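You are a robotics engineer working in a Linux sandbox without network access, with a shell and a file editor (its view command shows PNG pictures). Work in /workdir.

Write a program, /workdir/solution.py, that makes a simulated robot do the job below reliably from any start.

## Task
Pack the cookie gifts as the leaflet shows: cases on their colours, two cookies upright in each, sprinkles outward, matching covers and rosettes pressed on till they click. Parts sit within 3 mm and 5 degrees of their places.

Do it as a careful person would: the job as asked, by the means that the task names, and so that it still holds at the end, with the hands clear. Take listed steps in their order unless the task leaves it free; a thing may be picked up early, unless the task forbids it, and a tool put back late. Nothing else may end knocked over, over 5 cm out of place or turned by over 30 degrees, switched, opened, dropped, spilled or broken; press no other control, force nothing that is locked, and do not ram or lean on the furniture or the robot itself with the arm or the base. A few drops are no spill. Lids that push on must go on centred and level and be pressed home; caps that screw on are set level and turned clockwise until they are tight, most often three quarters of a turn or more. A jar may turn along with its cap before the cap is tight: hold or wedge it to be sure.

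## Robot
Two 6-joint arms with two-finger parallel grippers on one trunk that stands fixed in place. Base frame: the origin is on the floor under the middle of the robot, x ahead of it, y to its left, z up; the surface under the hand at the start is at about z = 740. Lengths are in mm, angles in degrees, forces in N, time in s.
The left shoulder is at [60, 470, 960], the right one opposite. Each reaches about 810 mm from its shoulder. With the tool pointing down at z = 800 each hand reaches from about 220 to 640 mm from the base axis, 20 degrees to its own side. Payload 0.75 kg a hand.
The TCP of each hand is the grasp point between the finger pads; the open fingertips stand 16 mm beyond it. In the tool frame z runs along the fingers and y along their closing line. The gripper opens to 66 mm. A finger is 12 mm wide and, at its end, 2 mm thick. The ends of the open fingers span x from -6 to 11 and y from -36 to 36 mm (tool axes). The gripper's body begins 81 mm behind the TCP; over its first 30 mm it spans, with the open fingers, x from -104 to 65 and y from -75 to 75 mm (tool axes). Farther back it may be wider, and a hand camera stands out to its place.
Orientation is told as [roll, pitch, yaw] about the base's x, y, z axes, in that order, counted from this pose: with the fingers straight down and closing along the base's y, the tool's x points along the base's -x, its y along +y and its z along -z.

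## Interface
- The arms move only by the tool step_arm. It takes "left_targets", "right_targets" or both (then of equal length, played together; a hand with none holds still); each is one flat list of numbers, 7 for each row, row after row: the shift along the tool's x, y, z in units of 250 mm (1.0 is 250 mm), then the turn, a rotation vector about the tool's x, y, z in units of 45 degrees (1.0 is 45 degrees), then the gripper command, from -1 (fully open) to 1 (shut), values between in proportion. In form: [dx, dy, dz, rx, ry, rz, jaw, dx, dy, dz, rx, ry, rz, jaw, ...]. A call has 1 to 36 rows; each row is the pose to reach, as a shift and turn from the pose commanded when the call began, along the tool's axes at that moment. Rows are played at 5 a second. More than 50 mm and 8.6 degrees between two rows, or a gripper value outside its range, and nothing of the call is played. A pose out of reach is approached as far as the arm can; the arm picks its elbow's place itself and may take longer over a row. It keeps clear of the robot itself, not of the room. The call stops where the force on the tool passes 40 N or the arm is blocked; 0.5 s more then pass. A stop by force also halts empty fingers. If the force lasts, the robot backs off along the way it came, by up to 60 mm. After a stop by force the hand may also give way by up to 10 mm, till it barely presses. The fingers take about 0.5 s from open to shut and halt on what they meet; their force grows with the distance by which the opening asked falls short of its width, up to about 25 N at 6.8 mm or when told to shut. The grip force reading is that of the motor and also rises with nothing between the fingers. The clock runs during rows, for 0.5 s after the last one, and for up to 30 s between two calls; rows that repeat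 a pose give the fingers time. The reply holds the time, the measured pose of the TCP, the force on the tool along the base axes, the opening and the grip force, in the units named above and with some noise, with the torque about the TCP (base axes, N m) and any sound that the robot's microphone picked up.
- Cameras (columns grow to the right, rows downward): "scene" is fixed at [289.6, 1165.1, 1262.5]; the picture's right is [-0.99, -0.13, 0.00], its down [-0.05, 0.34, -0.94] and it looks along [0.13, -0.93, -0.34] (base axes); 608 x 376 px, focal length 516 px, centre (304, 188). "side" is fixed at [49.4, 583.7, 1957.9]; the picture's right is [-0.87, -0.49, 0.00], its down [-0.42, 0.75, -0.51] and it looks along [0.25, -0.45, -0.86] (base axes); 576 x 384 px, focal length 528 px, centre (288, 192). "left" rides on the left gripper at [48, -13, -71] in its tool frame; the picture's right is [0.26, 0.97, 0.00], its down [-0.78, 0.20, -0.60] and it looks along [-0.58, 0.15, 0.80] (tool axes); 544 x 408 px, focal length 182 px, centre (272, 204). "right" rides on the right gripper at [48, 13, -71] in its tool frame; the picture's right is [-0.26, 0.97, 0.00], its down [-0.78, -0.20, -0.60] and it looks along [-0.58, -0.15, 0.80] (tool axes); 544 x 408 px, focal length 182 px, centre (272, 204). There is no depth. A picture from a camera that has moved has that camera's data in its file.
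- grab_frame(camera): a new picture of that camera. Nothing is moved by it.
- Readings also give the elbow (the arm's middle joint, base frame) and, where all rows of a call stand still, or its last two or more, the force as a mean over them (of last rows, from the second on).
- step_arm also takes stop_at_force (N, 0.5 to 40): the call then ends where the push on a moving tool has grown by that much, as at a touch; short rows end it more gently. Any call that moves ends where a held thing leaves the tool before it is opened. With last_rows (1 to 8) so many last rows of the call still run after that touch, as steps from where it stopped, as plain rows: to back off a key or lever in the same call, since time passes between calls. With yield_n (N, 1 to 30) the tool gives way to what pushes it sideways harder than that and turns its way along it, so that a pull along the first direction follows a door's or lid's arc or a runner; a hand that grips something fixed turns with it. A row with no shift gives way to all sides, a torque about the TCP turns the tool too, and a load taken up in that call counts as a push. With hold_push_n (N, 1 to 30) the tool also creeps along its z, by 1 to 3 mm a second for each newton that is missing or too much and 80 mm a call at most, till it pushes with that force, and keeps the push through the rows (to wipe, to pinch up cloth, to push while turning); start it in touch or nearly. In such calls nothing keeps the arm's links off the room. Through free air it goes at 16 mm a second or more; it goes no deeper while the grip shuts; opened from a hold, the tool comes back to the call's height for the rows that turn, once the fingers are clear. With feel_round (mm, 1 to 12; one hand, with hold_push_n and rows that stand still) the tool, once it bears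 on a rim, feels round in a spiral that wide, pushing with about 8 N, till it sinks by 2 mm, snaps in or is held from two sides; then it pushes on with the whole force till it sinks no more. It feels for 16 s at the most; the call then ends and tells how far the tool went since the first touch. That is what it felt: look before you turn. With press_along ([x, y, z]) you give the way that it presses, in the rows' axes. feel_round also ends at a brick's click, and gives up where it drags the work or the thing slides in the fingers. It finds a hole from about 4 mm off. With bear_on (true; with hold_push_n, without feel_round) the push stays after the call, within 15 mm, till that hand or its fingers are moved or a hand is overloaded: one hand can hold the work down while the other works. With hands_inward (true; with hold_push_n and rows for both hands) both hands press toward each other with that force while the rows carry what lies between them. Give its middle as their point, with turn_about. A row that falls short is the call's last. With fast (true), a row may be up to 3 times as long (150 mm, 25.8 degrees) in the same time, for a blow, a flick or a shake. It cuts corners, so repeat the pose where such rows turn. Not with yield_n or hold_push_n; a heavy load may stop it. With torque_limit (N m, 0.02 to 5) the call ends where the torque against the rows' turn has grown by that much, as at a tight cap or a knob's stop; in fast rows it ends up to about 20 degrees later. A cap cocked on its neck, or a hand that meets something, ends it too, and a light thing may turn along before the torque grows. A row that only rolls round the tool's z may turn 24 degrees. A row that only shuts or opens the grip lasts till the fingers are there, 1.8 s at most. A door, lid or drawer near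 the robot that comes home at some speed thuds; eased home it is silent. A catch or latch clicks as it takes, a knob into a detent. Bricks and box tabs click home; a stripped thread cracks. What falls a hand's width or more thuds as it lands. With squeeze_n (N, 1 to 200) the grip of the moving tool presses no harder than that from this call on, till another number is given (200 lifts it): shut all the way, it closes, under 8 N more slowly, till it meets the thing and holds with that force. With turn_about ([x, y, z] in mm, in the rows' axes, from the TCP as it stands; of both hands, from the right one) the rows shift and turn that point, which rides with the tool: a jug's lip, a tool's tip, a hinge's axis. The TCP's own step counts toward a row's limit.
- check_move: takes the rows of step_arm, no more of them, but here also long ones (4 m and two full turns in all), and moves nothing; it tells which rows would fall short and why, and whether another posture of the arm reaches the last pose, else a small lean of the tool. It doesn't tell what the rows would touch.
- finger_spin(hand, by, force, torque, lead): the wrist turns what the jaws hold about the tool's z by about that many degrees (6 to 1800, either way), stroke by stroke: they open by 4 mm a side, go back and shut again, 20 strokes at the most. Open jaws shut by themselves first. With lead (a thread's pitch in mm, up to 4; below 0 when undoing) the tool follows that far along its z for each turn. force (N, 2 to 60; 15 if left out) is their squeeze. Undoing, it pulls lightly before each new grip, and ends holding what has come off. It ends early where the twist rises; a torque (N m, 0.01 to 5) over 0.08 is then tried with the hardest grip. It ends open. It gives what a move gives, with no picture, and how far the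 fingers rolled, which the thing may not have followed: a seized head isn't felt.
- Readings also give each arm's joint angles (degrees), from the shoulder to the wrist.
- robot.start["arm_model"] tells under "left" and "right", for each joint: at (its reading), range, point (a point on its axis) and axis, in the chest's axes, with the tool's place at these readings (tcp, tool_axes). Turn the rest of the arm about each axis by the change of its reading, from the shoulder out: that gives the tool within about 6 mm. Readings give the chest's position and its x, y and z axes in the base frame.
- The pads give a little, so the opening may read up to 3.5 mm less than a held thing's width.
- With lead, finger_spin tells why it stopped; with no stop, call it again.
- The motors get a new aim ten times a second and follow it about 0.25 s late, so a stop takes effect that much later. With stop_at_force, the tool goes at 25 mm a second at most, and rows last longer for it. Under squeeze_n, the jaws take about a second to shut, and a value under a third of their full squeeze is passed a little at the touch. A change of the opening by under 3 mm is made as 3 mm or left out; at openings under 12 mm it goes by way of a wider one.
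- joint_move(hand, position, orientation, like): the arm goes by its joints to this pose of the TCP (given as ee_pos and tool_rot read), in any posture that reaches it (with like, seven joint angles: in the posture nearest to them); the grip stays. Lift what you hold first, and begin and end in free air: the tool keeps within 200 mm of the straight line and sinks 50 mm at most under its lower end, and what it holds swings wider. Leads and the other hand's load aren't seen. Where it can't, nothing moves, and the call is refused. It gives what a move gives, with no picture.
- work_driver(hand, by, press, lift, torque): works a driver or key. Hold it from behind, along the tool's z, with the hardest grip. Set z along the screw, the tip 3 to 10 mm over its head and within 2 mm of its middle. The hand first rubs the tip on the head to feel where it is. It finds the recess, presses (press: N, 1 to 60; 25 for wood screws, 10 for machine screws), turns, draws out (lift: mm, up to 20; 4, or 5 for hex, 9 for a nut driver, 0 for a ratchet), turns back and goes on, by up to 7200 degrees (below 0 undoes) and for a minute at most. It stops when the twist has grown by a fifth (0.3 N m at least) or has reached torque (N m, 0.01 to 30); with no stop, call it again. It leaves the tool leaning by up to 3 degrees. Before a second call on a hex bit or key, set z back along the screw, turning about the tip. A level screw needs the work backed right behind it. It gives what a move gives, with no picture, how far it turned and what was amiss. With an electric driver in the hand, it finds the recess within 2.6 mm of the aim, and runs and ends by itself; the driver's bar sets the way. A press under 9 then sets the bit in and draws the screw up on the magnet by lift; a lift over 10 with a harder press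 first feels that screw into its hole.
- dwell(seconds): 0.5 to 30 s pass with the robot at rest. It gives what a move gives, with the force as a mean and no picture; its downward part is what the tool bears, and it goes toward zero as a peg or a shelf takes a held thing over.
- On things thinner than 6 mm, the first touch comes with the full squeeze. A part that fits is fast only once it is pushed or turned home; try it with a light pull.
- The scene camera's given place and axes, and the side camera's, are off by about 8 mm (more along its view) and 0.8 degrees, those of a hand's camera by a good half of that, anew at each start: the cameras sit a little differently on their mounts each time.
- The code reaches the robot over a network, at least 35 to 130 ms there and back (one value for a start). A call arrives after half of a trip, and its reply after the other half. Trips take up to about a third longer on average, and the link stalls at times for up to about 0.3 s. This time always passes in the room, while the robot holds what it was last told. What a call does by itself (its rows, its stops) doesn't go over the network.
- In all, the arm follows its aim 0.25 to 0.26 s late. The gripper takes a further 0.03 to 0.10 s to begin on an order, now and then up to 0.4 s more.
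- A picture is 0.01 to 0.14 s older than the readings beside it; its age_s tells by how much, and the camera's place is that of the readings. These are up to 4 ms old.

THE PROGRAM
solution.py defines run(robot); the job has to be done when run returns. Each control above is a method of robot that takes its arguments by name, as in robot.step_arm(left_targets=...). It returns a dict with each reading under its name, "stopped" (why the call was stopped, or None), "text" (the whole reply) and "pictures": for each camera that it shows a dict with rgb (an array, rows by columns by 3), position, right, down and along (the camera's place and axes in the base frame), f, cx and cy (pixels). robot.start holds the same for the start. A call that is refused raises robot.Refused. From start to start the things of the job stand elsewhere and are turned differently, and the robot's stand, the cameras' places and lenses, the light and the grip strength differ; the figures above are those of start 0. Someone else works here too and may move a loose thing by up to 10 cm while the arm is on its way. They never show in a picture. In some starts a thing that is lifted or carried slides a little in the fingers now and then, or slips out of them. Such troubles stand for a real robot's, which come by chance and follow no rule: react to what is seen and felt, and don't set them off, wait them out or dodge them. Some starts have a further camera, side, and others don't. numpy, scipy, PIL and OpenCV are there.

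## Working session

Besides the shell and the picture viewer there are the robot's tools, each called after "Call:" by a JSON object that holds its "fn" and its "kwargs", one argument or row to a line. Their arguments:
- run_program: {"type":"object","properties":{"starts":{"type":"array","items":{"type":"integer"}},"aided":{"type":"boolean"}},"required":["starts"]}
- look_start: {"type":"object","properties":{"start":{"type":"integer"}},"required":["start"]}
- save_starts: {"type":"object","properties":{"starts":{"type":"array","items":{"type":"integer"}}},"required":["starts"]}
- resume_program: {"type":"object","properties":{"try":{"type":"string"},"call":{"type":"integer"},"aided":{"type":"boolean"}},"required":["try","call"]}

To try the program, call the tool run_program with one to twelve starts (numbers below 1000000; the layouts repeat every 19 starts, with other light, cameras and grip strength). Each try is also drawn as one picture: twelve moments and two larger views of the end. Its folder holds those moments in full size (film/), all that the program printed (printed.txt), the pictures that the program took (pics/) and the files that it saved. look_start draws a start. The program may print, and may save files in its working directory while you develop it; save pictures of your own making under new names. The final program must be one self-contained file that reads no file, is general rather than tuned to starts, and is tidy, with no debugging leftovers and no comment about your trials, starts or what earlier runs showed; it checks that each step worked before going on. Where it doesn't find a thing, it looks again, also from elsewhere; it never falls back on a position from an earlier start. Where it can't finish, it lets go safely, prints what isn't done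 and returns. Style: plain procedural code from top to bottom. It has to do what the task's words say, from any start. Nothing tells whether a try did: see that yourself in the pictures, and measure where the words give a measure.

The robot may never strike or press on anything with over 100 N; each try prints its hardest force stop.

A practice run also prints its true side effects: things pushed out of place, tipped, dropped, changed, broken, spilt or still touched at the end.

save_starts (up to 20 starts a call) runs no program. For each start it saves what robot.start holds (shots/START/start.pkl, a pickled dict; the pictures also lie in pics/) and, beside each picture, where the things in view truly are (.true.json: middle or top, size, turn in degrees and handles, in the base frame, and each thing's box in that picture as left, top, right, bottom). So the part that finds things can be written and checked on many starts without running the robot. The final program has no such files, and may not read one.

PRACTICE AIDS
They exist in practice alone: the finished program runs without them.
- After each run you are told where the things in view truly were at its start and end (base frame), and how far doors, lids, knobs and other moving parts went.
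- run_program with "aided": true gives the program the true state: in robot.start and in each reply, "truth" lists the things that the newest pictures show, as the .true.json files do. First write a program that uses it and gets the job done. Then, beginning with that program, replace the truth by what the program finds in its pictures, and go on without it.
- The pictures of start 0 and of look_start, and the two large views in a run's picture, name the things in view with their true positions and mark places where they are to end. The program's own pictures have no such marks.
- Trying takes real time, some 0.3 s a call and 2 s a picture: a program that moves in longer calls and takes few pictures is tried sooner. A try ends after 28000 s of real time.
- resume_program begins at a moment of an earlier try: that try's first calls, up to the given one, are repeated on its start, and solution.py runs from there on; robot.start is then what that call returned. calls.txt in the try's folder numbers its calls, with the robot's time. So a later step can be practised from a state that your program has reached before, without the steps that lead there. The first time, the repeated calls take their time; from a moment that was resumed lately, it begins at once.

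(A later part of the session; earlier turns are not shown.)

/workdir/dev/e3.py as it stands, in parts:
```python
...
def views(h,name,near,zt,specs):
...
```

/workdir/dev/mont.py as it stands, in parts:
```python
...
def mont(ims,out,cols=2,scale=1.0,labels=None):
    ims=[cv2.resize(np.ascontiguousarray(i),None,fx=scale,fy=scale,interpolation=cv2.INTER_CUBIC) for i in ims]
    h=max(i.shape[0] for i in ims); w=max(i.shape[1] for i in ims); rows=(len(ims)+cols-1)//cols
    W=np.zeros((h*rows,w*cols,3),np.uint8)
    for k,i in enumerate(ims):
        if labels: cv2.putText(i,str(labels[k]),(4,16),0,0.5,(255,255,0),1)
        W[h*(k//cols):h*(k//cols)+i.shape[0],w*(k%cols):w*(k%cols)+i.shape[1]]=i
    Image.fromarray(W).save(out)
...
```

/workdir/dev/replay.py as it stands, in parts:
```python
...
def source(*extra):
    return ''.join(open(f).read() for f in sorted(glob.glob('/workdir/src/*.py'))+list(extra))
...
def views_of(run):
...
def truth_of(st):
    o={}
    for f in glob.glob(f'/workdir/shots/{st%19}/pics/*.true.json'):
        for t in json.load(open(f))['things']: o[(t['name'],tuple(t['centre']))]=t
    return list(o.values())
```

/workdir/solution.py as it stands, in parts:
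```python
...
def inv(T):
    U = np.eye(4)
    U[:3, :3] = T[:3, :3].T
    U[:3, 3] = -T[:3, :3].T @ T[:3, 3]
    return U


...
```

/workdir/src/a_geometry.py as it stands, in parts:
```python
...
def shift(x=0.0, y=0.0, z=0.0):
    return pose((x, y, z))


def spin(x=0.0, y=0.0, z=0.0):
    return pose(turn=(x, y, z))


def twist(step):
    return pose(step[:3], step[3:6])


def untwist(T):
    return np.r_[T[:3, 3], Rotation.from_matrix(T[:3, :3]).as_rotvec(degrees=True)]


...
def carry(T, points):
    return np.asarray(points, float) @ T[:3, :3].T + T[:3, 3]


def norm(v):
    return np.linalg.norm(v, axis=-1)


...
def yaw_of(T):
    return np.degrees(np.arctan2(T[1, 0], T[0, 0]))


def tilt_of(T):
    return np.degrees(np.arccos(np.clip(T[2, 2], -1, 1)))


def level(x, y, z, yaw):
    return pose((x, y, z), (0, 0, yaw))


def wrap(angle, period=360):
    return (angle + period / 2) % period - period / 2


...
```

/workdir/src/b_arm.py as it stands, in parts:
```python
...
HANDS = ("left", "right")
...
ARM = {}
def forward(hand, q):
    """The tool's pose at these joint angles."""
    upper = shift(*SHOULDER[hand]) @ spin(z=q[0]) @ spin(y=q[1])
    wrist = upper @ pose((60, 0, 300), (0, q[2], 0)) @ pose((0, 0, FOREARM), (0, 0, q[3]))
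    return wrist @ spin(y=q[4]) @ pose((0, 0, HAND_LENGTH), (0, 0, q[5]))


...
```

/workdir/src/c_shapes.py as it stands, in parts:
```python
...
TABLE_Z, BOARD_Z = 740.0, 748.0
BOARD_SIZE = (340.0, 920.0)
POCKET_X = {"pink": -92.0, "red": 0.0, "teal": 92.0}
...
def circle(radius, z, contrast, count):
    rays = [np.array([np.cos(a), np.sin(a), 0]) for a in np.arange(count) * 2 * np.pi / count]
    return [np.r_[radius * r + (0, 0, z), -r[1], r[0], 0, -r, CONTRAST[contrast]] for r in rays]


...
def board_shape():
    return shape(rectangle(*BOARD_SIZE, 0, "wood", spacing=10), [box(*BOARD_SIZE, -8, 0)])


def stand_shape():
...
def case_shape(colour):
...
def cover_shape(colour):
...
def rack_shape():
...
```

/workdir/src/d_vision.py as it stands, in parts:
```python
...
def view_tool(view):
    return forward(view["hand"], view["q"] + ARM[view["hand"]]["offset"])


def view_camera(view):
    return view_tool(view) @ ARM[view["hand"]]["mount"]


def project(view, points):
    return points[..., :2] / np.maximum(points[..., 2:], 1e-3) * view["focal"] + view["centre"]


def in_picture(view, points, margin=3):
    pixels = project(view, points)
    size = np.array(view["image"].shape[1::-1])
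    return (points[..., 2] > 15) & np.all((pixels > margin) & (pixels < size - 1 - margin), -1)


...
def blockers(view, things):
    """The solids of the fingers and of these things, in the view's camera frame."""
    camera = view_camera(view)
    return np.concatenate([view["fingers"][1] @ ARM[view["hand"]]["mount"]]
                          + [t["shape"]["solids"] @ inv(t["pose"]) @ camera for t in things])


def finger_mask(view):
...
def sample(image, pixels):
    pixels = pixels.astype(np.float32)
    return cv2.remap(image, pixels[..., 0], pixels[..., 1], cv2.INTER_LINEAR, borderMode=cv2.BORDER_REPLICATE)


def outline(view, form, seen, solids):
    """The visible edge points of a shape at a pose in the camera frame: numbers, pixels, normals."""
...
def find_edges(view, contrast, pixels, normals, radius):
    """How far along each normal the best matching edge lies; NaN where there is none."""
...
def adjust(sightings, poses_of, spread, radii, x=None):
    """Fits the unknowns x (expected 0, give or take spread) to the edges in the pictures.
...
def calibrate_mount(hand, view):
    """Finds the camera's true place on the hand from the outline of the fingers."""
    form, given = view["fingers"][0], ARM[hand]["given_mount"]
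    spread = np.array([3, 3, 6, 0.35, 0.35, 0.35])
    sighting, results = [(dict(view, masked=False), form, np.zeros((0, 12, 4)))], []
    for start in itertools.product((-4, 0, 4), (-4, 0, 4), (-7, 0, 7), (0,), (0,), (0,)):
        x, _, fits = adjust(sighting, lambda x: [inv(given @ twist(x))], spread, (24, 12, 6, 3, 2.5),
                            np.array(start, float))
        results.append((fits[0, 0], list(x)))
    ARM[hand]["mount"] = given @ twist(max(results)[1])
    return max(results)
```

View /workdir/tmp/a.png

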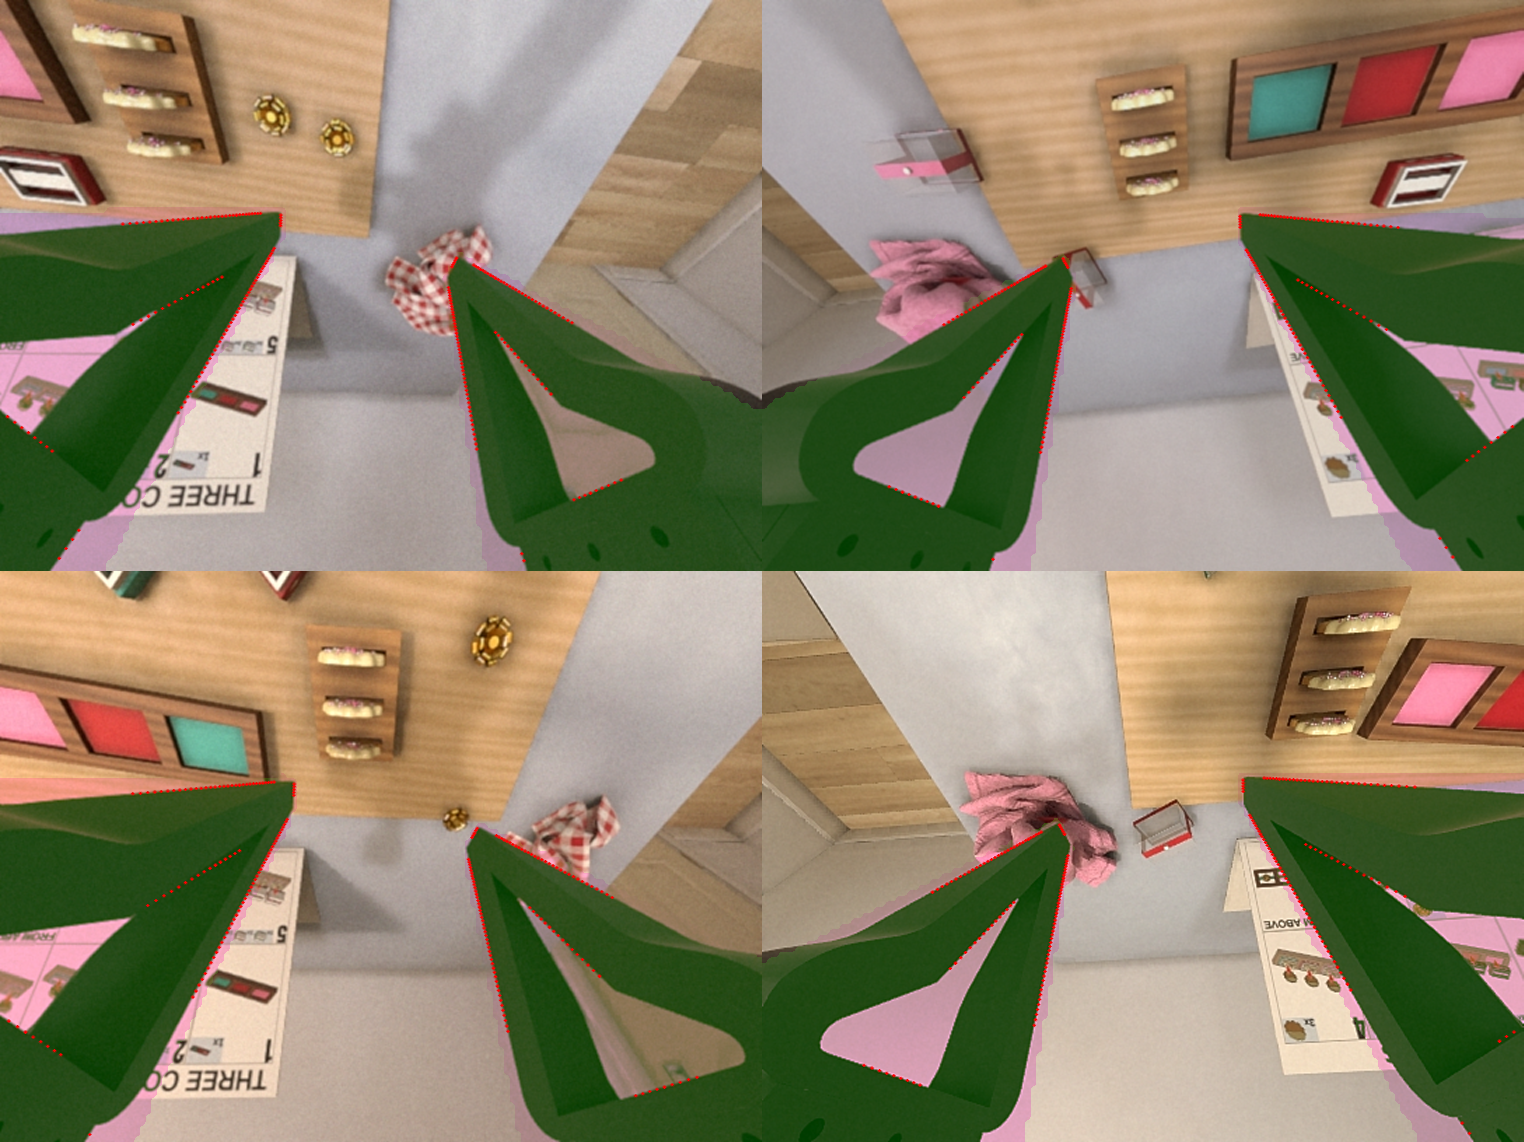

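```bash
cd /workdir; cat >> src/d_vision.py <<'E'


def nudged(thing, step):
    """The thing's pose after a small step in its free directions."""
    full = np.zeros(6)
    full[thing["free"]] = step
    return thing["pose"] @ twist(full)


def calibrate_arms(views, things, radii, slack):
    """Fits the joint offsets of both arms and the poses of these things to all views at once."""
    arm_spread = np.array([1.5, 1.5, 1.5, 3, 3, 3, 0.3, 0.3, 0.3, 0.15, 0.15, 0.15])
    spread = np.concatenate([arm_spread, arm_spread] + [np.array(slack)[t["free"]] for t in things])
    cuts = np.cumsum([12, 12] + [len(t["free"]) for t in things])[:-1]
    sightings = [(v, t["shape"], blockers(v, [o for o in things if o is not t])) for v in views for t in things]

    def poses_of(x):
        parts = np.split(x, cuts)
        arms = dict(zip(HANDS, parts))
        places = [nudged(t, step) for t, step in zip(things, parts[2:])]
        cameras = [forward(v["hand"], v["q"] + arms[v["hand"]][:6]) @ ARM[v["hand"]]["finger_mount"]
                   @ twist(arms[v["hand"]][6:]) for v in views]
        return [inv(camera) @ place for camera in cameras for place in places]

    x = np.zeros(len(spread))
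    for k, hand in enumerate(HANDS):
        x[12 * k:12 * k + 12] = np.r_[ARM[hand]["offset"], untwist(inv(ARM[hand]["finger_mount"]) @ ARM[hand]["mount"])]
    x, _, fits = adjust(sightings, poses_of, spread, radii, x)
    parts = np.split(x, cuts)
    for hand, part in zip(HANDS, parts):
        ARM[hand].update(offset=part[:6], mount=ARM[hand]["finger_mount"] @ twist(part[6:]))
    for thing, step in zip(things, parts[2:]):
        thing["pose"] = nudged(thing, step)
    return fits.reshape(len(views), len(things), 2)
E
sed -i 's/    ARM\[hand\]\["mount"\] = given @ twist(max(results)\[1\])/    ARM[hand]["mount"] = ARM[hand]["finger_mount"] = given @ twist(max(results)[1])/' src/d_vision.py
cat > tmp/t2.py <<'E'
exec(open('/workdir/dev/replay.py').read()); exec(source()); import time
ims=[]
for st in range(10):
    F,V=views_of(f'runs/006_start{st}')
    for h in HANDS: calibrate_mount(h,[v for v in V if v['hand']==h][0])
    t=time.time(); B=dict(shape=board_shape(),pose=level(450,20,BOARD_Z,0),free=[0,1,5])
    f=calibrate_arms(V,[B],(90,90,60,60,40,40,25,15),[40,80,0,0,0,2])
    f=calibrate_arms(V,[B],(15,8,4,2.5),[40,80,0,0,0,2])
    S=[[],[],[],[]]
    for v in V:
        C=view_camera(v); seen=inv(C)@B['pose']; ids,px,n=outline(v,B['shape'],seen,blockers(v,[]))
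        if not len(ids): continue
        o=find_edges(v,B['shape']['contrast'][ids],px,n,12); r=np.c_[(px+n*o[:,None]-v['centre'])/v['focal'],np.ones(len(o))]; Ti=inv(seen); d=r@Ti[:3,:3].T; P=Ti[:3,3]-d*Ti[2,3]/d[:,2:]
        for p,i in zip(P,ids):
            w=B['shape']['inward'][i]; k=int(abs(w[1])>.5); S[2*k+int(w[k]<0)].append(p[k])
    ck=np.mean([t['centre'] for t in truth_of(st) if 'gift cookie' in t['name']],0)
    print(st,f.sum(0)[0],B['pose'][:2,3],'%.1f'%yaw_of(B['pose']),ck[:2],np.array([np.nanmedian(s) for s in S]),ARM['left']['offset'],ARM['right']['offset'],'%.1f'%(time.time()-t))
E
python tmp/t2.py | sed 's/  */ /g'
```

```text
0 [ 647 1296] [460.92 9.22] -0.1 [495. -20.] [-170.1 170.07 -459.9 439.35] [ 0.7 -1.13 -0.63 -2.11 2.52 -4.94] [ 0.22 -0.45 0.52 -0.79 0.96 2.63] 0.7
1 [ 942 1270] [469.05 106.45] -0.7 [495. 80.] [-169.97 170.03 -459.95 401.66] [ 0.19 0.03 -0.55 -1.96 -1.71 -2.05] [-1.49 -0.16 -0.15 2.35 1.63 1.12] 0.7
2 [1022 1268] [ 460.18 -123.93] 0.4 [492.5 -92.33] [-170.02 169.98 -403.1 460.06] [-0.91 -0.04 -0.22 1.68 -0.09 -2.7 ] [-1.18 -0.23 -0.13 2.7 1.77 1.18] 0.6
3 [ 984 1250] [471.66 -94.42] 0.1 [495. -70.] [-170.04 169.95 -406.04 459.95] [-1.16 0.35 -0.5 4.57 -1.32 -0.99] [ 0.64 0.32 -0.57 -1.1 -1.51 -0.61] 0.6
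4 [1035 1254] [466.89 115.9 ] 0.5 [495. 80.] [-169.99 169.99 -460.09 404.53] [ 0.51 -0.18 0.06 0.22 0.59 2.12] [ 0.19 -0.11 -0.1 1.23 -1.97 -1.8 ] 0.6
5 [1067 1338] [459.96 -48.98] -0.1 [495. -20.] [-170. 170.12 -419.28 460.06] [-1.68 0.36 -0.57 4.83 1.75 4.05] [-0.7 -0.73 0.59 3.39 1.09 -1.99] 0.6
6 [ 965 1232] [470.94 -55.63] 0.9 [501. -21.67] [-170. 170. -401.96 460.04] [ 0.13 -0.29 0.11 -1.47 -0.43 1.51] [-0.95 -0.51 0.29 2.19 0.75 -1.53] 0.6
7 [1006 1243] [462.44 118.32] -0.5 [494.5 84.5] [-170.01 169.97 -459.91 402.73] [ 0.75 -0.28 0.09 -0.82 2.02 -1.24] [ 0.53 -0.1 -0.12 -0.1 -0.61 -1.76] 0.6
8 [1095 1356] [462.32 -56.44] -0.6 [493.5 -22. ] [-170.01 170. -401.55 460.08] [ 0.76 -0.3 -0.02 -3.07 0.12 1.03] [-0.54 -0.6 0.49 2.05 0.02 0.52] 0.7
9 [ 909 1113] [417.83 -97.89] 0.2 [445. -70.] [-169.95 169.89 -405.53 460.03] [-0.13 0.02 -0.18 1.16 -0.1 0.66] [-0.35 0.02 -0.35 0.95 -0.8 1.51] 0.6
```

```bash
cd /workdir; sed -i 's/BOARD_SIZE = (340.0, 920.0)/BOARD_SIZE = (340.0, 860.0)/' src/c_shapes.py; python tmp/t2.py | sed 's/  */ /g'
```

```text
0 [1148 1270] [465.86 -26.1 ] -0.5 [495. -20.] [-170.06 170.08 -429.92 429.99] [ 1.33 -0.55 0.44 -5.19 -1.45 -1.79] [-0.34 -0.33 0.31 -0.95 1.1 2.5 ] 0.7
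1 [1071 1243] [468.53 76.11] -0.7 [495. 80.] [-169.98 170.07 -429.95 429.98] [ 0.13 -0.04 -0.44 -1.87 -1.72 -2.15] [-1.49 -0.14 -0.2 2.32 1.7 1.09] 0.6
2 [1151 1231] [460.43 -93.31] 0.5 [492.5 -92.33] [-170. 169.98 -430.14 430.05] [-0.85 -0.02 -0.24 1.7 -0.06 -2.69] [-1.16 -0.2 -0.16 2.68 1.71 1.16] 0.7
3 [1110 1225] [469.91 -66.07] 0.1 [495. -70.] [-169.98 169.74 -430.96 430.4 ] [-1.27 0.19 -0.28 4.47 -1.38 -1.11] [ 0.78 0.3 -0.53 -1. -1.54 -0.57] 0.6
4 [1170 1227] [467.68 84.91] 0.6 [495. 80.] [-169.97 170.04 -430.03 430.07] [ 0.54 -0.2 0.08 0.26 0.58 2.11] [ 0.15 -0.05 -0.21 1.13 -1.87 -1.86] 0.6
5 [1158 1311] [461.08 -17.89] -0.1 [495. -20.] [-169.98 170.18 -430.26 430.02] [-1.64 0.5 -0.77 4.95 1.83 4.11] [-0.88 -0.63 0.39 3.36 1.28 -2.12] 0.6
6 [1111 1204] [471.56 -24.57] 0.9 [501. -21.67] [-170.02 170.08 -429.78 429.73] [ 0.19 -0.16 -0.08 -1.38 -0.35 1.58] [-1.03 -0.5 0.29 2.12 0.74 -1.52] 0.6
7 [1136 1211] [462.3 88.1] -0.5 [494.5 84.5] [-169.99 169.96 -429.93 430.17] [ 0.73 -0.28 0.09 -0.82 1.98 -1.25] [ 0.52 -0.08 -0.15 -0.13 -0.58 -1.76] 0.6
8 [1174 1326] [463.62 -24.73] -0.6 [493.5 -22. ] [-170.09 170.1 -429.41 429.96] [ 0.84 -0.29 -0.04 -2.97 0.18 1.04] [-0.62 -0.53 0.29 1.88 0.3 0.47] 0.7
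9 [1021 1082] [417.45 -67.95] 0.2 [445. -70.] [-169.91 169.92 -430.23 430.02] [-0.14 0.06 -0.24 1.17 -0.03 0.67] [-0.32 -0.02 -0.31 0.94 -0.8 1.54] 0.6
```

```bash
cd /workdir; cat >> src/d_vision.py <<'E'


def board_colour(view, board):
    """The colour of the board's lit parts in this view."""
    grid = np.stack(np.meshgrid(np.arange(-160, 161, 8), np.arange(-420, 421, 8), 0), -1).reshape(-1, 3)
    points = carry(inv(view_camera(view)) @ board["pose"], grid)
    pixels = project(view, points[in_picture(view, points)])[None]
    colours = sample(view["image"], pixels)[0][sample(finger_mask(view), pixels)[0] < 0.01]
    return np.median(colours[colours[:, 0] >= np.percentile(colours[:, 0], 40)], 0)
E
cat > tmp/t3.py <<'E'
exec(open('/workdir/dev/replay.py').read()); exec(source()); import time
OUT={}
for st in range(10):
    F,V=views_of(f'runs/006_start{st}')
    for h in HANDS: calibrate_mount(h,[v for v in V if v['hand']==h][0])
    t=time.time(); B=dict(shape=board_shape(),pose=level(450,20,BOARD_Z,0),free=[0,1,5])
    f=calibrate_arms(V,[B],(90,90,60,60,40,40,25,15),[40,80,0,0,0,2])
    f=calibrate_arms(V,[B],(15,8,4,2.5),[40,80,0,0,0,2])
    C=np.array([board_colour(v,B) for v in V]).reshape(2,7,3)
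    print(st,[ (c.mean(0).round().tolist(),c[:,0].round().astype(int).tolist(),(c[:,2]/c[:,0]).std().round(3).item()) for c in C])
    OUT[st]=(V,pickle.loads(pickle.dumps(ARM)),B)
pickle.dump(OUT,open('tmp/cal.pkl','wb'))
E
python tmp/t3.py | sed 's/  */ /g;s/\.0,/,/g'
```

```text
0 [([223, 187, 148.0], [218, 212, 217, 232, 213, 237, 230], 0.004000000189989805), ([209, 180, 144.0], [211, 210, 204, 213, 213, 199, 215], 0.004000000189989805)]
1 [([197, 158, 117.0], [195, 184, 204, 214, 192, 200, 190], 0.00800000037997961), ([239, 199, 152.0], [226, 236, 212, 250, 242, 254, 253], 0.014000000432133675)]
2 [([212, 169, 129.0], [201, 202, 219, 227, 203, 219, 213], 0.006000000052154064), ([201, 162, 123.0], [225, 189, 189, 187, 217, 209, 191], 0.006000000052154064)]
3 [([186, 146, 102.0], [185, 179, 198, 181, 180, 191, 191], 0.004000000189989805), ([174, 138, 96.0], [183, 175, 165, 170, 187, 173, 166], 0.006000000052154064)]
4 [([201, 154, 108.0], [187, 210, 237, 202, 179, 204, 189], 0.006000000052154064), ([211, 168, 117.0], [203, 213, 194, 201, 229, 226, 210], 0.004999999888241291)]
5 [([223, 180, 142.0], [203, 212, 225, 240, 222, 228, 232], 0.007000000216066837), ([192, 153, 117.0], [200, 200, 173, 177, 196, 202, 200], 0.00800000037997961)]
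6 [([211, 172, 131.0], [199, 210, 191, 234, 211, 213, 216], 0.008999999612569809), ([197, 162, 122.0], [190, 199, 180, 173, 213, 210, 218], 0.004999999888241291)]
7 [([201, 160, 120.0], [188, 200, 200, 211, 209, 200, 200], 0.003000000026077032), ([221, 179, 136.0], [213, 202, 219, 226, 229, 234, 226], 0.004000000189989805)]
8 [([190, 151, 107.0], [186, 189, 199, 196, 186, 181, 194], 0.0020000000949949026), ([210, 161, 113.0], [214, 199, 194, 213, 219, 217, 210], 0.004000000189989805)]
9 [([226, 189, 139.0], [212, 241, 255, 229, 211, 224, 213], 0.02800000086426735), ([246, 199, 143.0], [252, 251, 244, 240, 253, 243, 237], 0.013000000268220901)]
```

```bash
cd /workdir; cat > src/e_search.py <<'E'


# ---------------------------------------------------------------- searching for things

def ramp(value, zero, one):
    return np.clip((value - zero) / (one - zero), 0, 1)


def colour_map(view, colour):
    """How much each pixel looks like this colour, from 0 to 1."""
    if "colours" not in view:
        r, g, b = cv2.split(cv2.GaussianBlur(view["image"], (0, 0), 0.6) + 4)
        rose = ramp(g / r, 0.84, 0.74) * ramp((g - b) / r, 0.2, 0.12)
        view["colours"] = dict(
            white=ramp(np.minimum(b, g) / r, 0.66, 0.8) * ramp(g, 90, 140) * ramp(b / r, 1.2, 1.08),
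            teal=ramp(g / r, 1.02, 1.15) * ramp(b / g, 1.08, 1.0),
            pink=rose * ramp(b / r, 0.3, 0.52), red=rose * ramp(b / r, 0.6, 0.38),
            wood=ramp((g - b) / r, 0.1, 0.18) * ramp(g / r, 0.9, 0.84),
            icing=ramp(g / r, 0.85, 0.91) * ramp(b / g, 0.95, 0.88) * ramp(g, 110, 150),
            gold=ramp(b / r, 0.46, 0.34) * ramp(g / r, 0.45, 0.6))
    return 1 - view["colours"][colour[4:]] if colour.startswith("not ") else view["colours"][colour]


def plan_view(views, colour, z, corner, size, cell):
    """The colour map of a level plane, seen from above and averaged over the views."""
    total, weight = np.full(size[::-1], 0.003, np.float32), np.full(size[::-1], 0.01, np.float32)
    for view in views:
        plane = (inv(view_camera(view)) @ shift(*corner, z))[:3, [0, 1, 3]] * (cell, cell, 1)
        lens = np.array([[view["focal"], 0, view["centre"][0]], [0, view["focal"], view["centre"][1]], [0, 0, 1]])
        depth = plane[2, 0] * np.arange(size[0]) + plane[2, 1] * np.arange(size[1])[:, None] + plane[2, 2]
        value, clear = (cv2.warpPerspective(image, lens @ plane, size, flags=cv2.INTER_LINEAR | cv2.WARP_INVERSE_MAP)
                        for image in (colour_map(view, colour), 1 - finger_mask(view)))
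        clear *= (depth > 20) * (250 / np.maximum(depth, 120)) ** 2
        total += value * clear
        weight += clear
    return total / weight


def likely_places(views, form, centre, half, z, count):
    """The level poses within centre +- half at which the shape's patches match best."""
    cell = 2.5
    margin = int(max(np.hypot(x, y) for _, _, x, y in form["patches"]) / cell) + 2
    inner = (2 * np.array(half) / cell).astype(int)
    corner, size = np.subtract(centre, half) - margin * cell, tuple(int(n) for n in inner + 2 * margin)
    maps = {key: plan_view(views, key[0], z + key[1], corner, size, cell) for key in {p[:2] for p in form["patches"]}}
    yaws = np.arange(0, form["period"], min(7.5, 115 / margin))
    best, best_yaw = np.zeros(inner[::-1], np.float32), np.zeros(inner[::-1])
    for yaw in yaws:
        spots = np.round(carry(spin(z=yaw), [(*p[2:], 0) for p in form["patches"]]) / cell).astype(int) + margin
        score = sum(maps[p[:2]][j:j + inner[1], i:i + inner[0]] for p, (i, j, _) in zip(form["patches"], spots))
        best_yaw[score > best] = yaw
        best = np.maximum(best, score)
    places = []
    for _ in range(count):
        j, i = np.unravel_index(np.argmax(best), best.shape)
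        places.append((best[j, i] / len(form["patches"]),
                       level(*(corner + (np.array([i, j]) + margin) * cell), z, best_yaw[j, i])))
        cv2.circle(best, (int(i), int(j)), 6, 0, -1)
    return places


def refine(views, thing, others, reach=6.0, spread=(8, 8, 4, 6, 6, 10)):
    """The thing's pose fitted to its edges, the share of them that fit, and how many were in view."""
    sightings = [(view, thing["shape"], blockers(view, others)) for view in views]
    eyes = [inv(view_camera(view)) for view in views]
    depth = min(norm(carry(eye, thing["pose"][:3, 3])) for eye in eyes)
    radius = max(3.0, reach * views[0]["focal"] / depth)
    x, covariance, fits = adjust(sightings, lambda x: [eye @ nudged(thing, x) for eye in eyes],
                                 np.array(spread)[thing["free"]], np.geomspace(radius, 2.5, 5))
    fit, seen = fits.sum(0)
    return dict(pose=nudged(thing, x), share=fit / max(seen, 1), seen=seen, doubt=np.sqrt(np.diag(covariance)))
E
cat > tmp/t4.py <<'E'
exec(open('/workdir/dev/replay.py').read()); exec(source()); import time
OUT=pickle.load(open('tmp/cal.pkl','rb'))
SH={'stand':stand_shape(),'rack':rack_shape()}
for c in COLOURS: SH[c+' case']=case_shape(c); SH[c+' cover']=cover_shape(c)
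for st in map(int,sys.argv[1].split(',')):
    V,A,B=OUT[st]; ARM.update(A); tr=truth_of(st); t0=time.time()
    for h in HANDS:
        g=(BOARD_COLOUR/np.median([board_colour(v,B) for v in V if v['hand']==h],0)).astype(np.float32)
        for v in V:
            if v['hand']==h: v['image']*=g
    for k,form in SH.items():
        o=[]
        for sc,T in likely_places(V,form,B['pose'][:2,3],(260,560),BOARD_Z,3):
            r=refine(V,dict(shape=form,pose=T,free=[0,1,2,3,4,5] if 'cover' in k else [0,1,5]),[]); P=r['pose']@shift(z=26*('cover' in k))
            c=[t for t in tr if all(w in t['name'] for w in k.replace('rack','gift cookie').split())]; c=min(c,key=lambda t:norm(P[:2,3]-t['centre'][:2])); d=norm(P[:2,3]-c['centre'][:2])
            o.append('%.2f/%.2f %s'%(sc,r['share'],'(%.0f %.0f T%.0f/%d)'%(d,wrap(yaw_of(P)-c['yaw'],form['period']),tilt_of(P),c['tilt']%90) if d<12 else '-%d'%d))
        print(st,k,*o,sep=' | ')
    print('%.1f s'%(time.time()-t0))
E
python tmp/t4.py 1,2,5,9
```

```text
1 | stand | 0.97/0.78 (7 -1 T0/0) | 0.81/0.55 -18 | 0.78/0.59 -26
1 | rack | 0.95/0.69 (4 -1 T0/0) | 0.90/0.60 (8 -0 T0/0) | 0.82/0.43 (8 2 T0/0)
1 | pink case | 0.78/0.67 (2 -1 T0/0) | 0.65/0.42 -18 | 0.62/0.71 -222
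1 | pink cover | 0.77/0.76 (4 -0 T1/0) | 0.71/0.13 -978 | 0.70/0.09 -884
1 | red case | 0.59/0.71 (6 -0 T0/0) | 0.51/0.08 -524 | 0.51/0.04 -536
1 | red cover | 0.79/0.65 (6 -1 T1/0) | 0.66/0.30 (11 -1 T2/0) | 0.64/0.21 -43
1 | teal case | 0.77/0.75 (6 -1 T0/0) | 0.57/0.15 -483 | 0.57/0.18 -476
1 | teal cover | 0.98/0.83 (3 -1 T0/0) | 0.78/0.36 -17 | 0.78/0.40 (11 -1 T1/0)
2.2 s
2 | stand | 0.99/0.85 (2 -0 T0/0) | 0.82/0.55 -27 | 0.81/0.57 -21
2 | rack | 0.94/0.70 (1 -0 T0/0) | 0.94/0.75 (4 -1 T0/0) | 0.84/0.56 (8 -1 T0/0)
2 | pink case | 0.84/0.80 (3 -1 T0/0) | 0.64/0.78 -317 | 0.64/0.49 -18
2 | pink cover | 0.93/0.65 (5 -0 T7/8) | 0.84/0.27 -20 | 0.77/0.27 -33
2 | red case | 0.67/0.78 (2 0 T0/0) | 0.51/0.13 -460 | 0.51/0.80 -320
2 | red cover | 0.68/0.74 (5 2 T8/9) | 0.61/0.26 -893 | 0.61/0.20 -878
2 | teal case | 0.81/0.80 (2 -0 T0/0) | 0.60/0.51 (11 -0 T0/0) | 0.57/0.49 -18
2 | teal cover | 0.99/0.71 (5 -1 T1/0) | 0.83/0.54 (4 0 T2/0) | 0.79/0.21 -35
2.3 s
5 | stand | 0.96/0.85 (4 -0 T0/0) | 0.82/0.59 -24 | 0.80/0.61 -18
5 | rack | 0.95/0.74 (4 -0 T0/0) | 0.94/0.67 (5 -0 T0/0) | 0.83/0.56 (10 -0 T0/0)
5 | pink case | 0.76/0.70 (4 0 T0/0) | 0.64/0.85 -365 | 0.63/0.32 -488
5 | pink cover | 0.94/0.59 (7 -1 T7/10) | 0.80/0.78 -270 | 0.73/0.36 -25
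5 | red case | 0.66/0.85 (5 0 T0/0) | 0.51/0.17 -626 | 0.51/0.21 -612
5 | red cover | 0.70/0.86 (4 2 T7/10) | 0.61/0.16 -581 | 0.61/0.35 -49
5 | teal case | 0.72/0.76 (5 0 T0/0) | 0.54/0.47 -12 | 0.52/0.00 -578
5 | teal cover | 0.99/0.87 (5 0 T2/0) | 0.86/0.42 -13 | 0.79/0.35 -32
2.5 s
9 | stand | 0.99/0.88 (4 1 T0/0) | 0.81/0.55 -25 | 0.81/0.61 -17
9 | rack | 0.90/0.66 (4 0 T0/0) | 0.87/0.64 (3 0 T0/0) | 0.79/0.40 -165
9 | pink case | 0.79/0.81 (3 -1 T0/0) | 0.65/0.31 -474 | 0.61/0.30 -487
9 | pink cover | 0.77/0.43 -15 | 0.75/0.60 -252 | 0.74/0.15 -294
9 | red case | 0.68/0.70 (2 0 T0/0) | 0.53/0.13 -533 | 0.52/0.13 -541
9 | red cover | 0.80/0.79 (5 1 T8/9) | 0.69/0.35 -37 | 0.64/0.26 -41
9 | teal case | 0.82/0.69 (3 -0 T0/0) | 0.57/0.25 -494 | 0.57/0.21 -514
9 | teal cover | 0.95/0.76 (4 -1 T1/0) | 0.75/0.45 -16 | 0.74/0.49 -13
2.4 s
```

```bash
cd /workdir; cat > tmp/t5.py <<'E'
exec(open('/workdir/dev/replay.py').read()); exec(source()); import time
OUT=pickle.load(open('tmp/cal.pkl','rb'))
SH={'stand':stand_shape(),'rack':rack_shape()}
for c in COLOURS: SH[c+' case']=case_shape(c); SH[c+' cover']=cover_shape(c)
for st in range(10):
    V,A,B=OUT[st]; ARM.update(A); tr=truth_of(st); t0=time.time(); TH=[B]
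    for h in HANDS:
        g=(BOARD_COLOUR/np.median([board_colour(v,B) for v in V if v['hand']==h],0)).astype(np.float32)
        for v in V:
            if v['hand']==h: v['image']*=g
    for k,form in SH.items():
        if 'cover' in k: continue
        for sc,T in likely_places(V,form,B['pose'][:2,3],(260,560),BOARD_Z,1+(k=='rack')): TH.append(dict(name=k,shape=form,pose=T,free=[0,1,5]))
    f=calibrate_arms(V,TH,(8,5,3,2.5,2.5),[10,10,0,0,0,5]); o=[]
    for t in TH[1:]:
        c=[u for u in tr if all(w in u['name'] for w in t['name'].replace('rack','gift cookie').split())]; c=min(c,key=lambda u:norm(t['pose'][:2,3]-u['centre'][:2])); o.append(str(np.round(t['pose'][:2,3]-c['centre'][:2],1)))
    print(st,(f.sum(0)[:,0]/f.sum(0)[:,1]),*o,ARM['left']['offset'],ARM['right']['offset'],'%.1f'%(time.time()-t0))
    OUT[st]=(V,pickle.loads(pickle.dumps(ARM)),TH)
pickle.dump(OUT,open('tmp/cal2.pkl','wb'))
v=V[8]; ims=[V[7]['image'],V[8]['image'],V[12]['image']]
for v in (V[7],V[8],V[12]): ims.append(np.dstack([colour_map(v,'red')+colour_map(v,'white'),colour_map(v,'teal')+colour_map(v,'white'),colour_map(v,'pink')+colour_map(v,'white')])*255)
mont([np.clip(i,0,255).astype(np.uint8) for i in ims],'tmp/a.png',3,.9)
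E
python tmp/t5.py | sed 's/  */ /g'
```

```text
0 [0.9 0.92 0.73 0.79 0.85 0.89 0.87] [ 0.5 -6.8] [-2.6 -7.3] [ 2.4 -6.6] [-1. -4.3] [ 0.1 -8.1] [ 1.2 -5.6] [ 1.31 -0.52 0.5 -5.17 -1.5 -1.83] [-0.73 -0.21 0.29 -0.63 1.22 2.33] 2.3
1 [0.91 0.92 0.74 0.69 0.86 0.9 0.88] [ 3.2 -5. ] [ 0.4 -5.1] [ 4.4 -4.5] [ 1.8 -2.8] [ 4.1 -3.5] [ 3.1 -3.5] [ 0.24 -0.39 0.45 -1.97 -2.37 -2.2 ] [-1.44 -0.17 -0.12 2.2 1.75 1.11] 2.2
2 [0.97 0.92 0.71 0.75 0.86 0.86 0.89] [-0.4 -1. ] [ 0.1 -0.6] [-2.4 -1.4] [-1.9 0.7] [ 0.4 -0.9] [-0.7 0.6] [-0.67 0.14 -0.37 1.58 -0.11 -2.58] [-1.1 -0.07 -0.3 2.57 1.68 1.16] 2.1
3 [0.9 0.92 0.74 0.72 0.88 0.9 0.89] [5.8 2.8] [4.8 3.9] [6.4 2.3] [6.3 1.5] [6. 3.2] [4.9 3.8] [-1.17 0.26 -0.2 4.28 -1.68 -0.9 ] [ 0.84 0.3 -0.43 -1.05 -1.72 -0.57] 2.2
4 [0.94 0.95 0.74 0.73 0.86 0.87 0.85] [3.4 6. ] [-0.1 5.9] [5.6 5.2] [3.8 3.9] [0.5 4.2] [2.5 4.2] [ 0.69 -0.23 0.23 0.23 0.49 2. ] [ 0.12 0.14 -0.35 1.1 -1.85 -1.78] 2.4
5 [0.87 0.92 0.78 0.72 0.87 0.85 0.86] [-0.6 3.6] [-1.7 4.1] [-0.1 3.3] [0. 4.4] [-1.5 3.3] [-0.5 3.3] [-1.22 0.59 -0.69 4.85 1.57 4. ] [-0.95 -0.14 -0.34 3.17 1.29 -2.34] 2.4
6 [0.95 0.91 0.67 0.69 0.85 0.84 0.86] [ 0.8 -2.1] [ 1.9 -1.9] [-1. -1.9] [-1.1 -1.1] [ 1.8 -1.2] [ 1.7 -2.5] [ 0.18 -0.18 -0.05 -1.32 -0.4 1.58] [-1.11 -0.34 0.08 2.13 0.81 -1.62] 2.3
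7 [0.96 0.92 0.67 0.76 0.86 0.86 0.86] [-1.9 2.8] [-3.5 4.3] [0.6 2.4] [0.4 1. ] [-2.6 2.1] [-2.1 2.5] [ 0.62 -0.04 -0.34 -0.66 2.15 -1.17] [ 0.43 -0.1 -0.04 -0.07 -0.72 -1.75] 2.4
8 [0.84 0.91 0.73 0.69 0.88 0.88 0.89] [ 2.3 -0.9] [ 1.8 -0.9] [ 0.7 -1. ] [ 0.7 -0.5] [ 1.6 -1.9] [ 2.2 -0.8] [ 1.17 -0.11 -0.23 -2.96 0.36 1.15] [-0.82 -0.21 -0.07 1.86 0.39 0.3 ] 2.4
9 [0.93 0.93 0.73 0.72 0.83 0.88 0.87] [2.2 1.6] [2.7 1.3] [1.5 2.2] [2.3 1.2] [1.4 1.8] [1.9 1.2] [-0.12 -0.15 0.41 1.08 -0.59 0.77] [-0.24 -0.19 0.12 0.85 -1.09 1.78] 2.3
```

View /workdir/tmp/a.png

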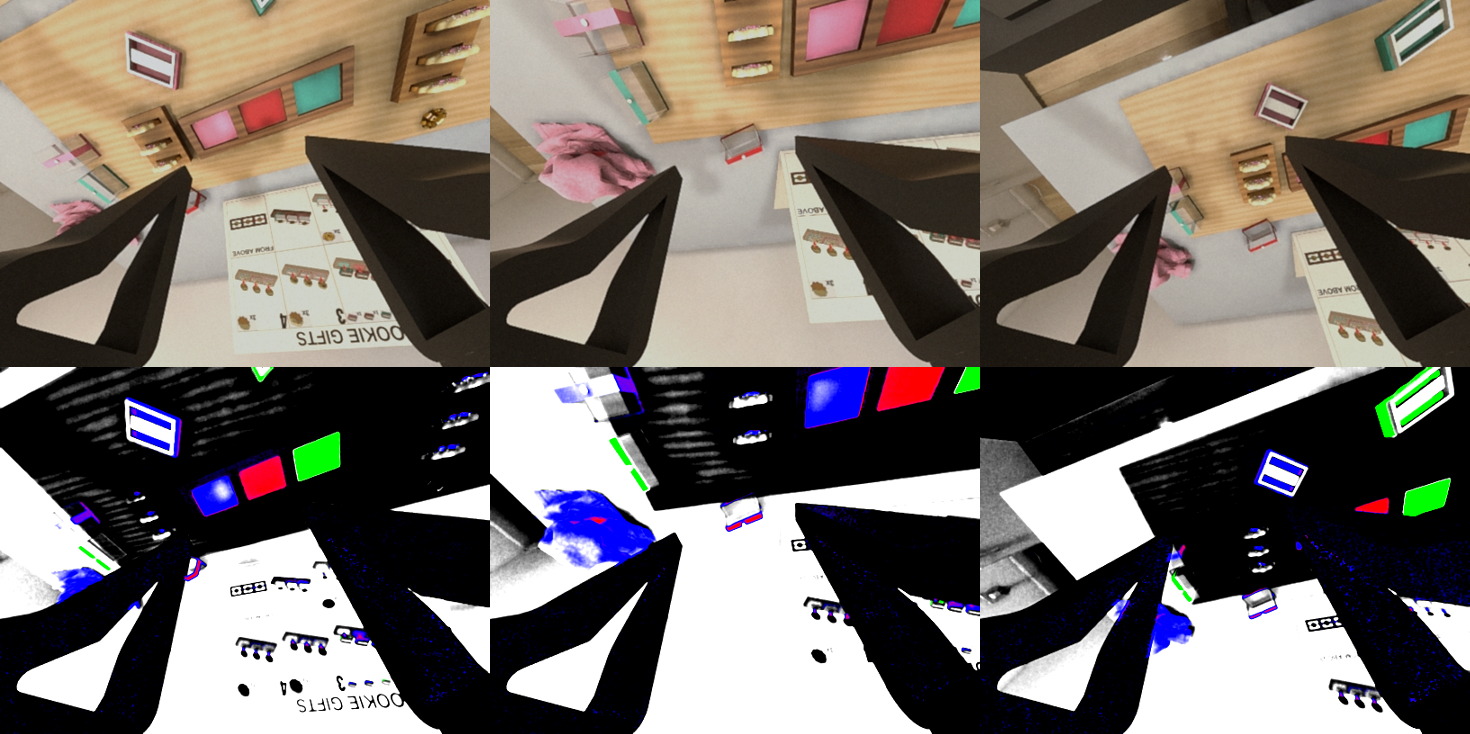

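```bash
cd /workdir; python - <<'E'
s=open('src/e_search.py').read()
a=s.index('        rose = ramp'); b=s.index('    return 1 - view["colours"]')
s=s[:a]+'''        hue = (g - b) / (abs(r - np.minimum(g, b)) + 2)
        rose = ramp(hue, 0.36, 0.22) * ramp(g / r, 0.92, 0.82) * ramp(r, 35, 55)
        view["colours"] = dict(
            white=ramp(np.minimum(b, g) / r, 0.7, 0.82) * ramp(g, 90, 140) * ramp(b / r, 1.2, 1.08),
            teal=ramp(g / r, 1.02, 1.15) * ramp(b / g, 1.08, 1.0),
            pink=rose * ramp(b / r, 0.3, 0.55), red=rose * ramp(b / r, 0.72, 0.45), rose=rose,
            wood=ramp(hue, 0.2, 0.33) * ramp(g / r, 0.92, 0.86),
            icing=ramp(g / r, 0.85, 0.91) * ramp(b / g, 0.95, 0.88) * ramp(g, 110, 150),
            gold=ramp(b / r, 0.46, 0.34) * ramp(g / r, 0.45, 0.6))
'''+s[b:]
open('src/e_search.py','w').write(s)
E
cat > tmp/t6.py <<'E'
exec(open('/workdir/dev/replay.py').read()); exec(source()); import time
from scipy.optimize import least_squares
OUT=pickle.load(open('tmp/cal2.pkl','rb')); DAT={}
for st in range(10):
    V,A,TH=OUT[st]; ARM.update(A); D=[]
    for v in V:
        C=view_tool(v); M=ARM[v['hand']]['mount']; S=[(v,t['shape'],blockers(v,[o for o in TH if o is not t])) for t in TH]
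        x,cov,f=adjust(S,lambda x:[inv(C@twist(x)@M)@t['pose'] for t in TH],np.array([5,5,5,1,1,1.]),(4,3,2.5,2.5))
        D.append((v['hand'],v['q'],C@twist(x)@M,x,cov))
    X=np.array([d[3] for d in D]); DAT[st]=(D,{h:ARM[h]['finger_mount'] for h in HANDS})
    print(st,np.sqrt((X**2).mean(0)),np.mean([np.sqrt(np.diag(d[4])) for d in D],0),[untwist(inv(ARM[h]['finger_mount'])@ARM[h]['mount']) for h in HANDS])
E
python tmp/t6.py | sed 's/  */ /g;s/array//g'
```

```text
0 [0.79 0.59 0.46 0.09 0.17 0.09] [0.58 0.52 0.39 0.11 0.14 0.06] [([-0.34, -0.24, 0.14, 0. , -0.07, 0.03]), ([-0.01, -0.35, -0.84, -0.02, 0.05, 0.04])]
1 [0.63 0.75 0.39 0.12 0.14 0.09] [0.67 0.6 0.49 0.13 0.16 0.06] [([ 0.42, -0.39, -0.54, -0.11, 0.21, 0.05]), ([-0.2 , 0.07, 0.16, -0.19, 0.1 , 0.14])]
2 [0.58 0.52 0.43 0.13 0.14 0.03] [0.66 0.64 0.58 0.14 0.16 0.07] [([ 0.2 , -0.18, -0.2 , 0.07, 0.13, 0.04]), ([-0.16, 0.51, 0.54, -0.2 , 0.11, 0.14])]
3 [0.94 0.74 0.54 0.16 0.22 0.04] [0.59 0.62 0.47 0.14 0.15 0.06] [([ 0.11, -0.15, -0.17, 0.37, 0.03, -0.01]), ([-0.06, 0.34, 0.18, 0.05, -0.01, 0.01])]
4 [0.57 0.58 0.32 0.1 0.13 0.09] [0.61 0.56 0.45 0.12 0.15 0.06] [([-0.39, -0.46, 0.24, -0.01, -0.13, 0. ]), ([ 0.43, -0.42, -0.15, -0.04, 0.09, -0.05])]
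5 [1.24 1.04 0.71 0.24 0.29 0.06] [0.56 0.52 0.43 0.12 0.13 0.06] [([-0.67, 0.02, 0.04, 0.05, -0.12, 0.12]), ([ 0.28, 0.26, 0.29, -0.13, 0.1 , -0.02])]
6 [0.59 0.68 0.42 0.17 0.12 0.06] [0.63 0.66 0.45 0.15 0.16 0.06] [([ 0.03, 0.18, 0.63, -0.12, 0.06, 0.06]), ([-0.31, -0.24, -0.16, 0.11, -0.15, -0.04])]
7 [0.46 0.71 0.46 0.19 0.13 0.04] [0.63 0.67 0.45 0.15 0.15 0.07] [([0.35, 0.24, 0.48, 0.05, 0.14, 0.01]), ([-0.15, 0.16, 0.19, -0.04, 0. , 0.04])]
8 [1.03 0.9 0.5 0.17 0.22 0.09] [0.57 0.46 0.42 0.11 0.14 0.06] [([-0.12, -0.15, -0.14, 0.06, -0.32, -0.19]), ([-0.04, -0.21, 0.12, 0.02, 0.08, 0.07])]
9 [0.76 0.69 0.75 0.14 0.17 0.1 ] [0.72 0.58 0.46 0.13 0.17 0.07] [([ 0. , 0.1 , -0.1 , -0.1 , -0.08, -0.06]), ([ 0.23, -0.45, -0.34, -0.03, 0.02, -0.04])]
```

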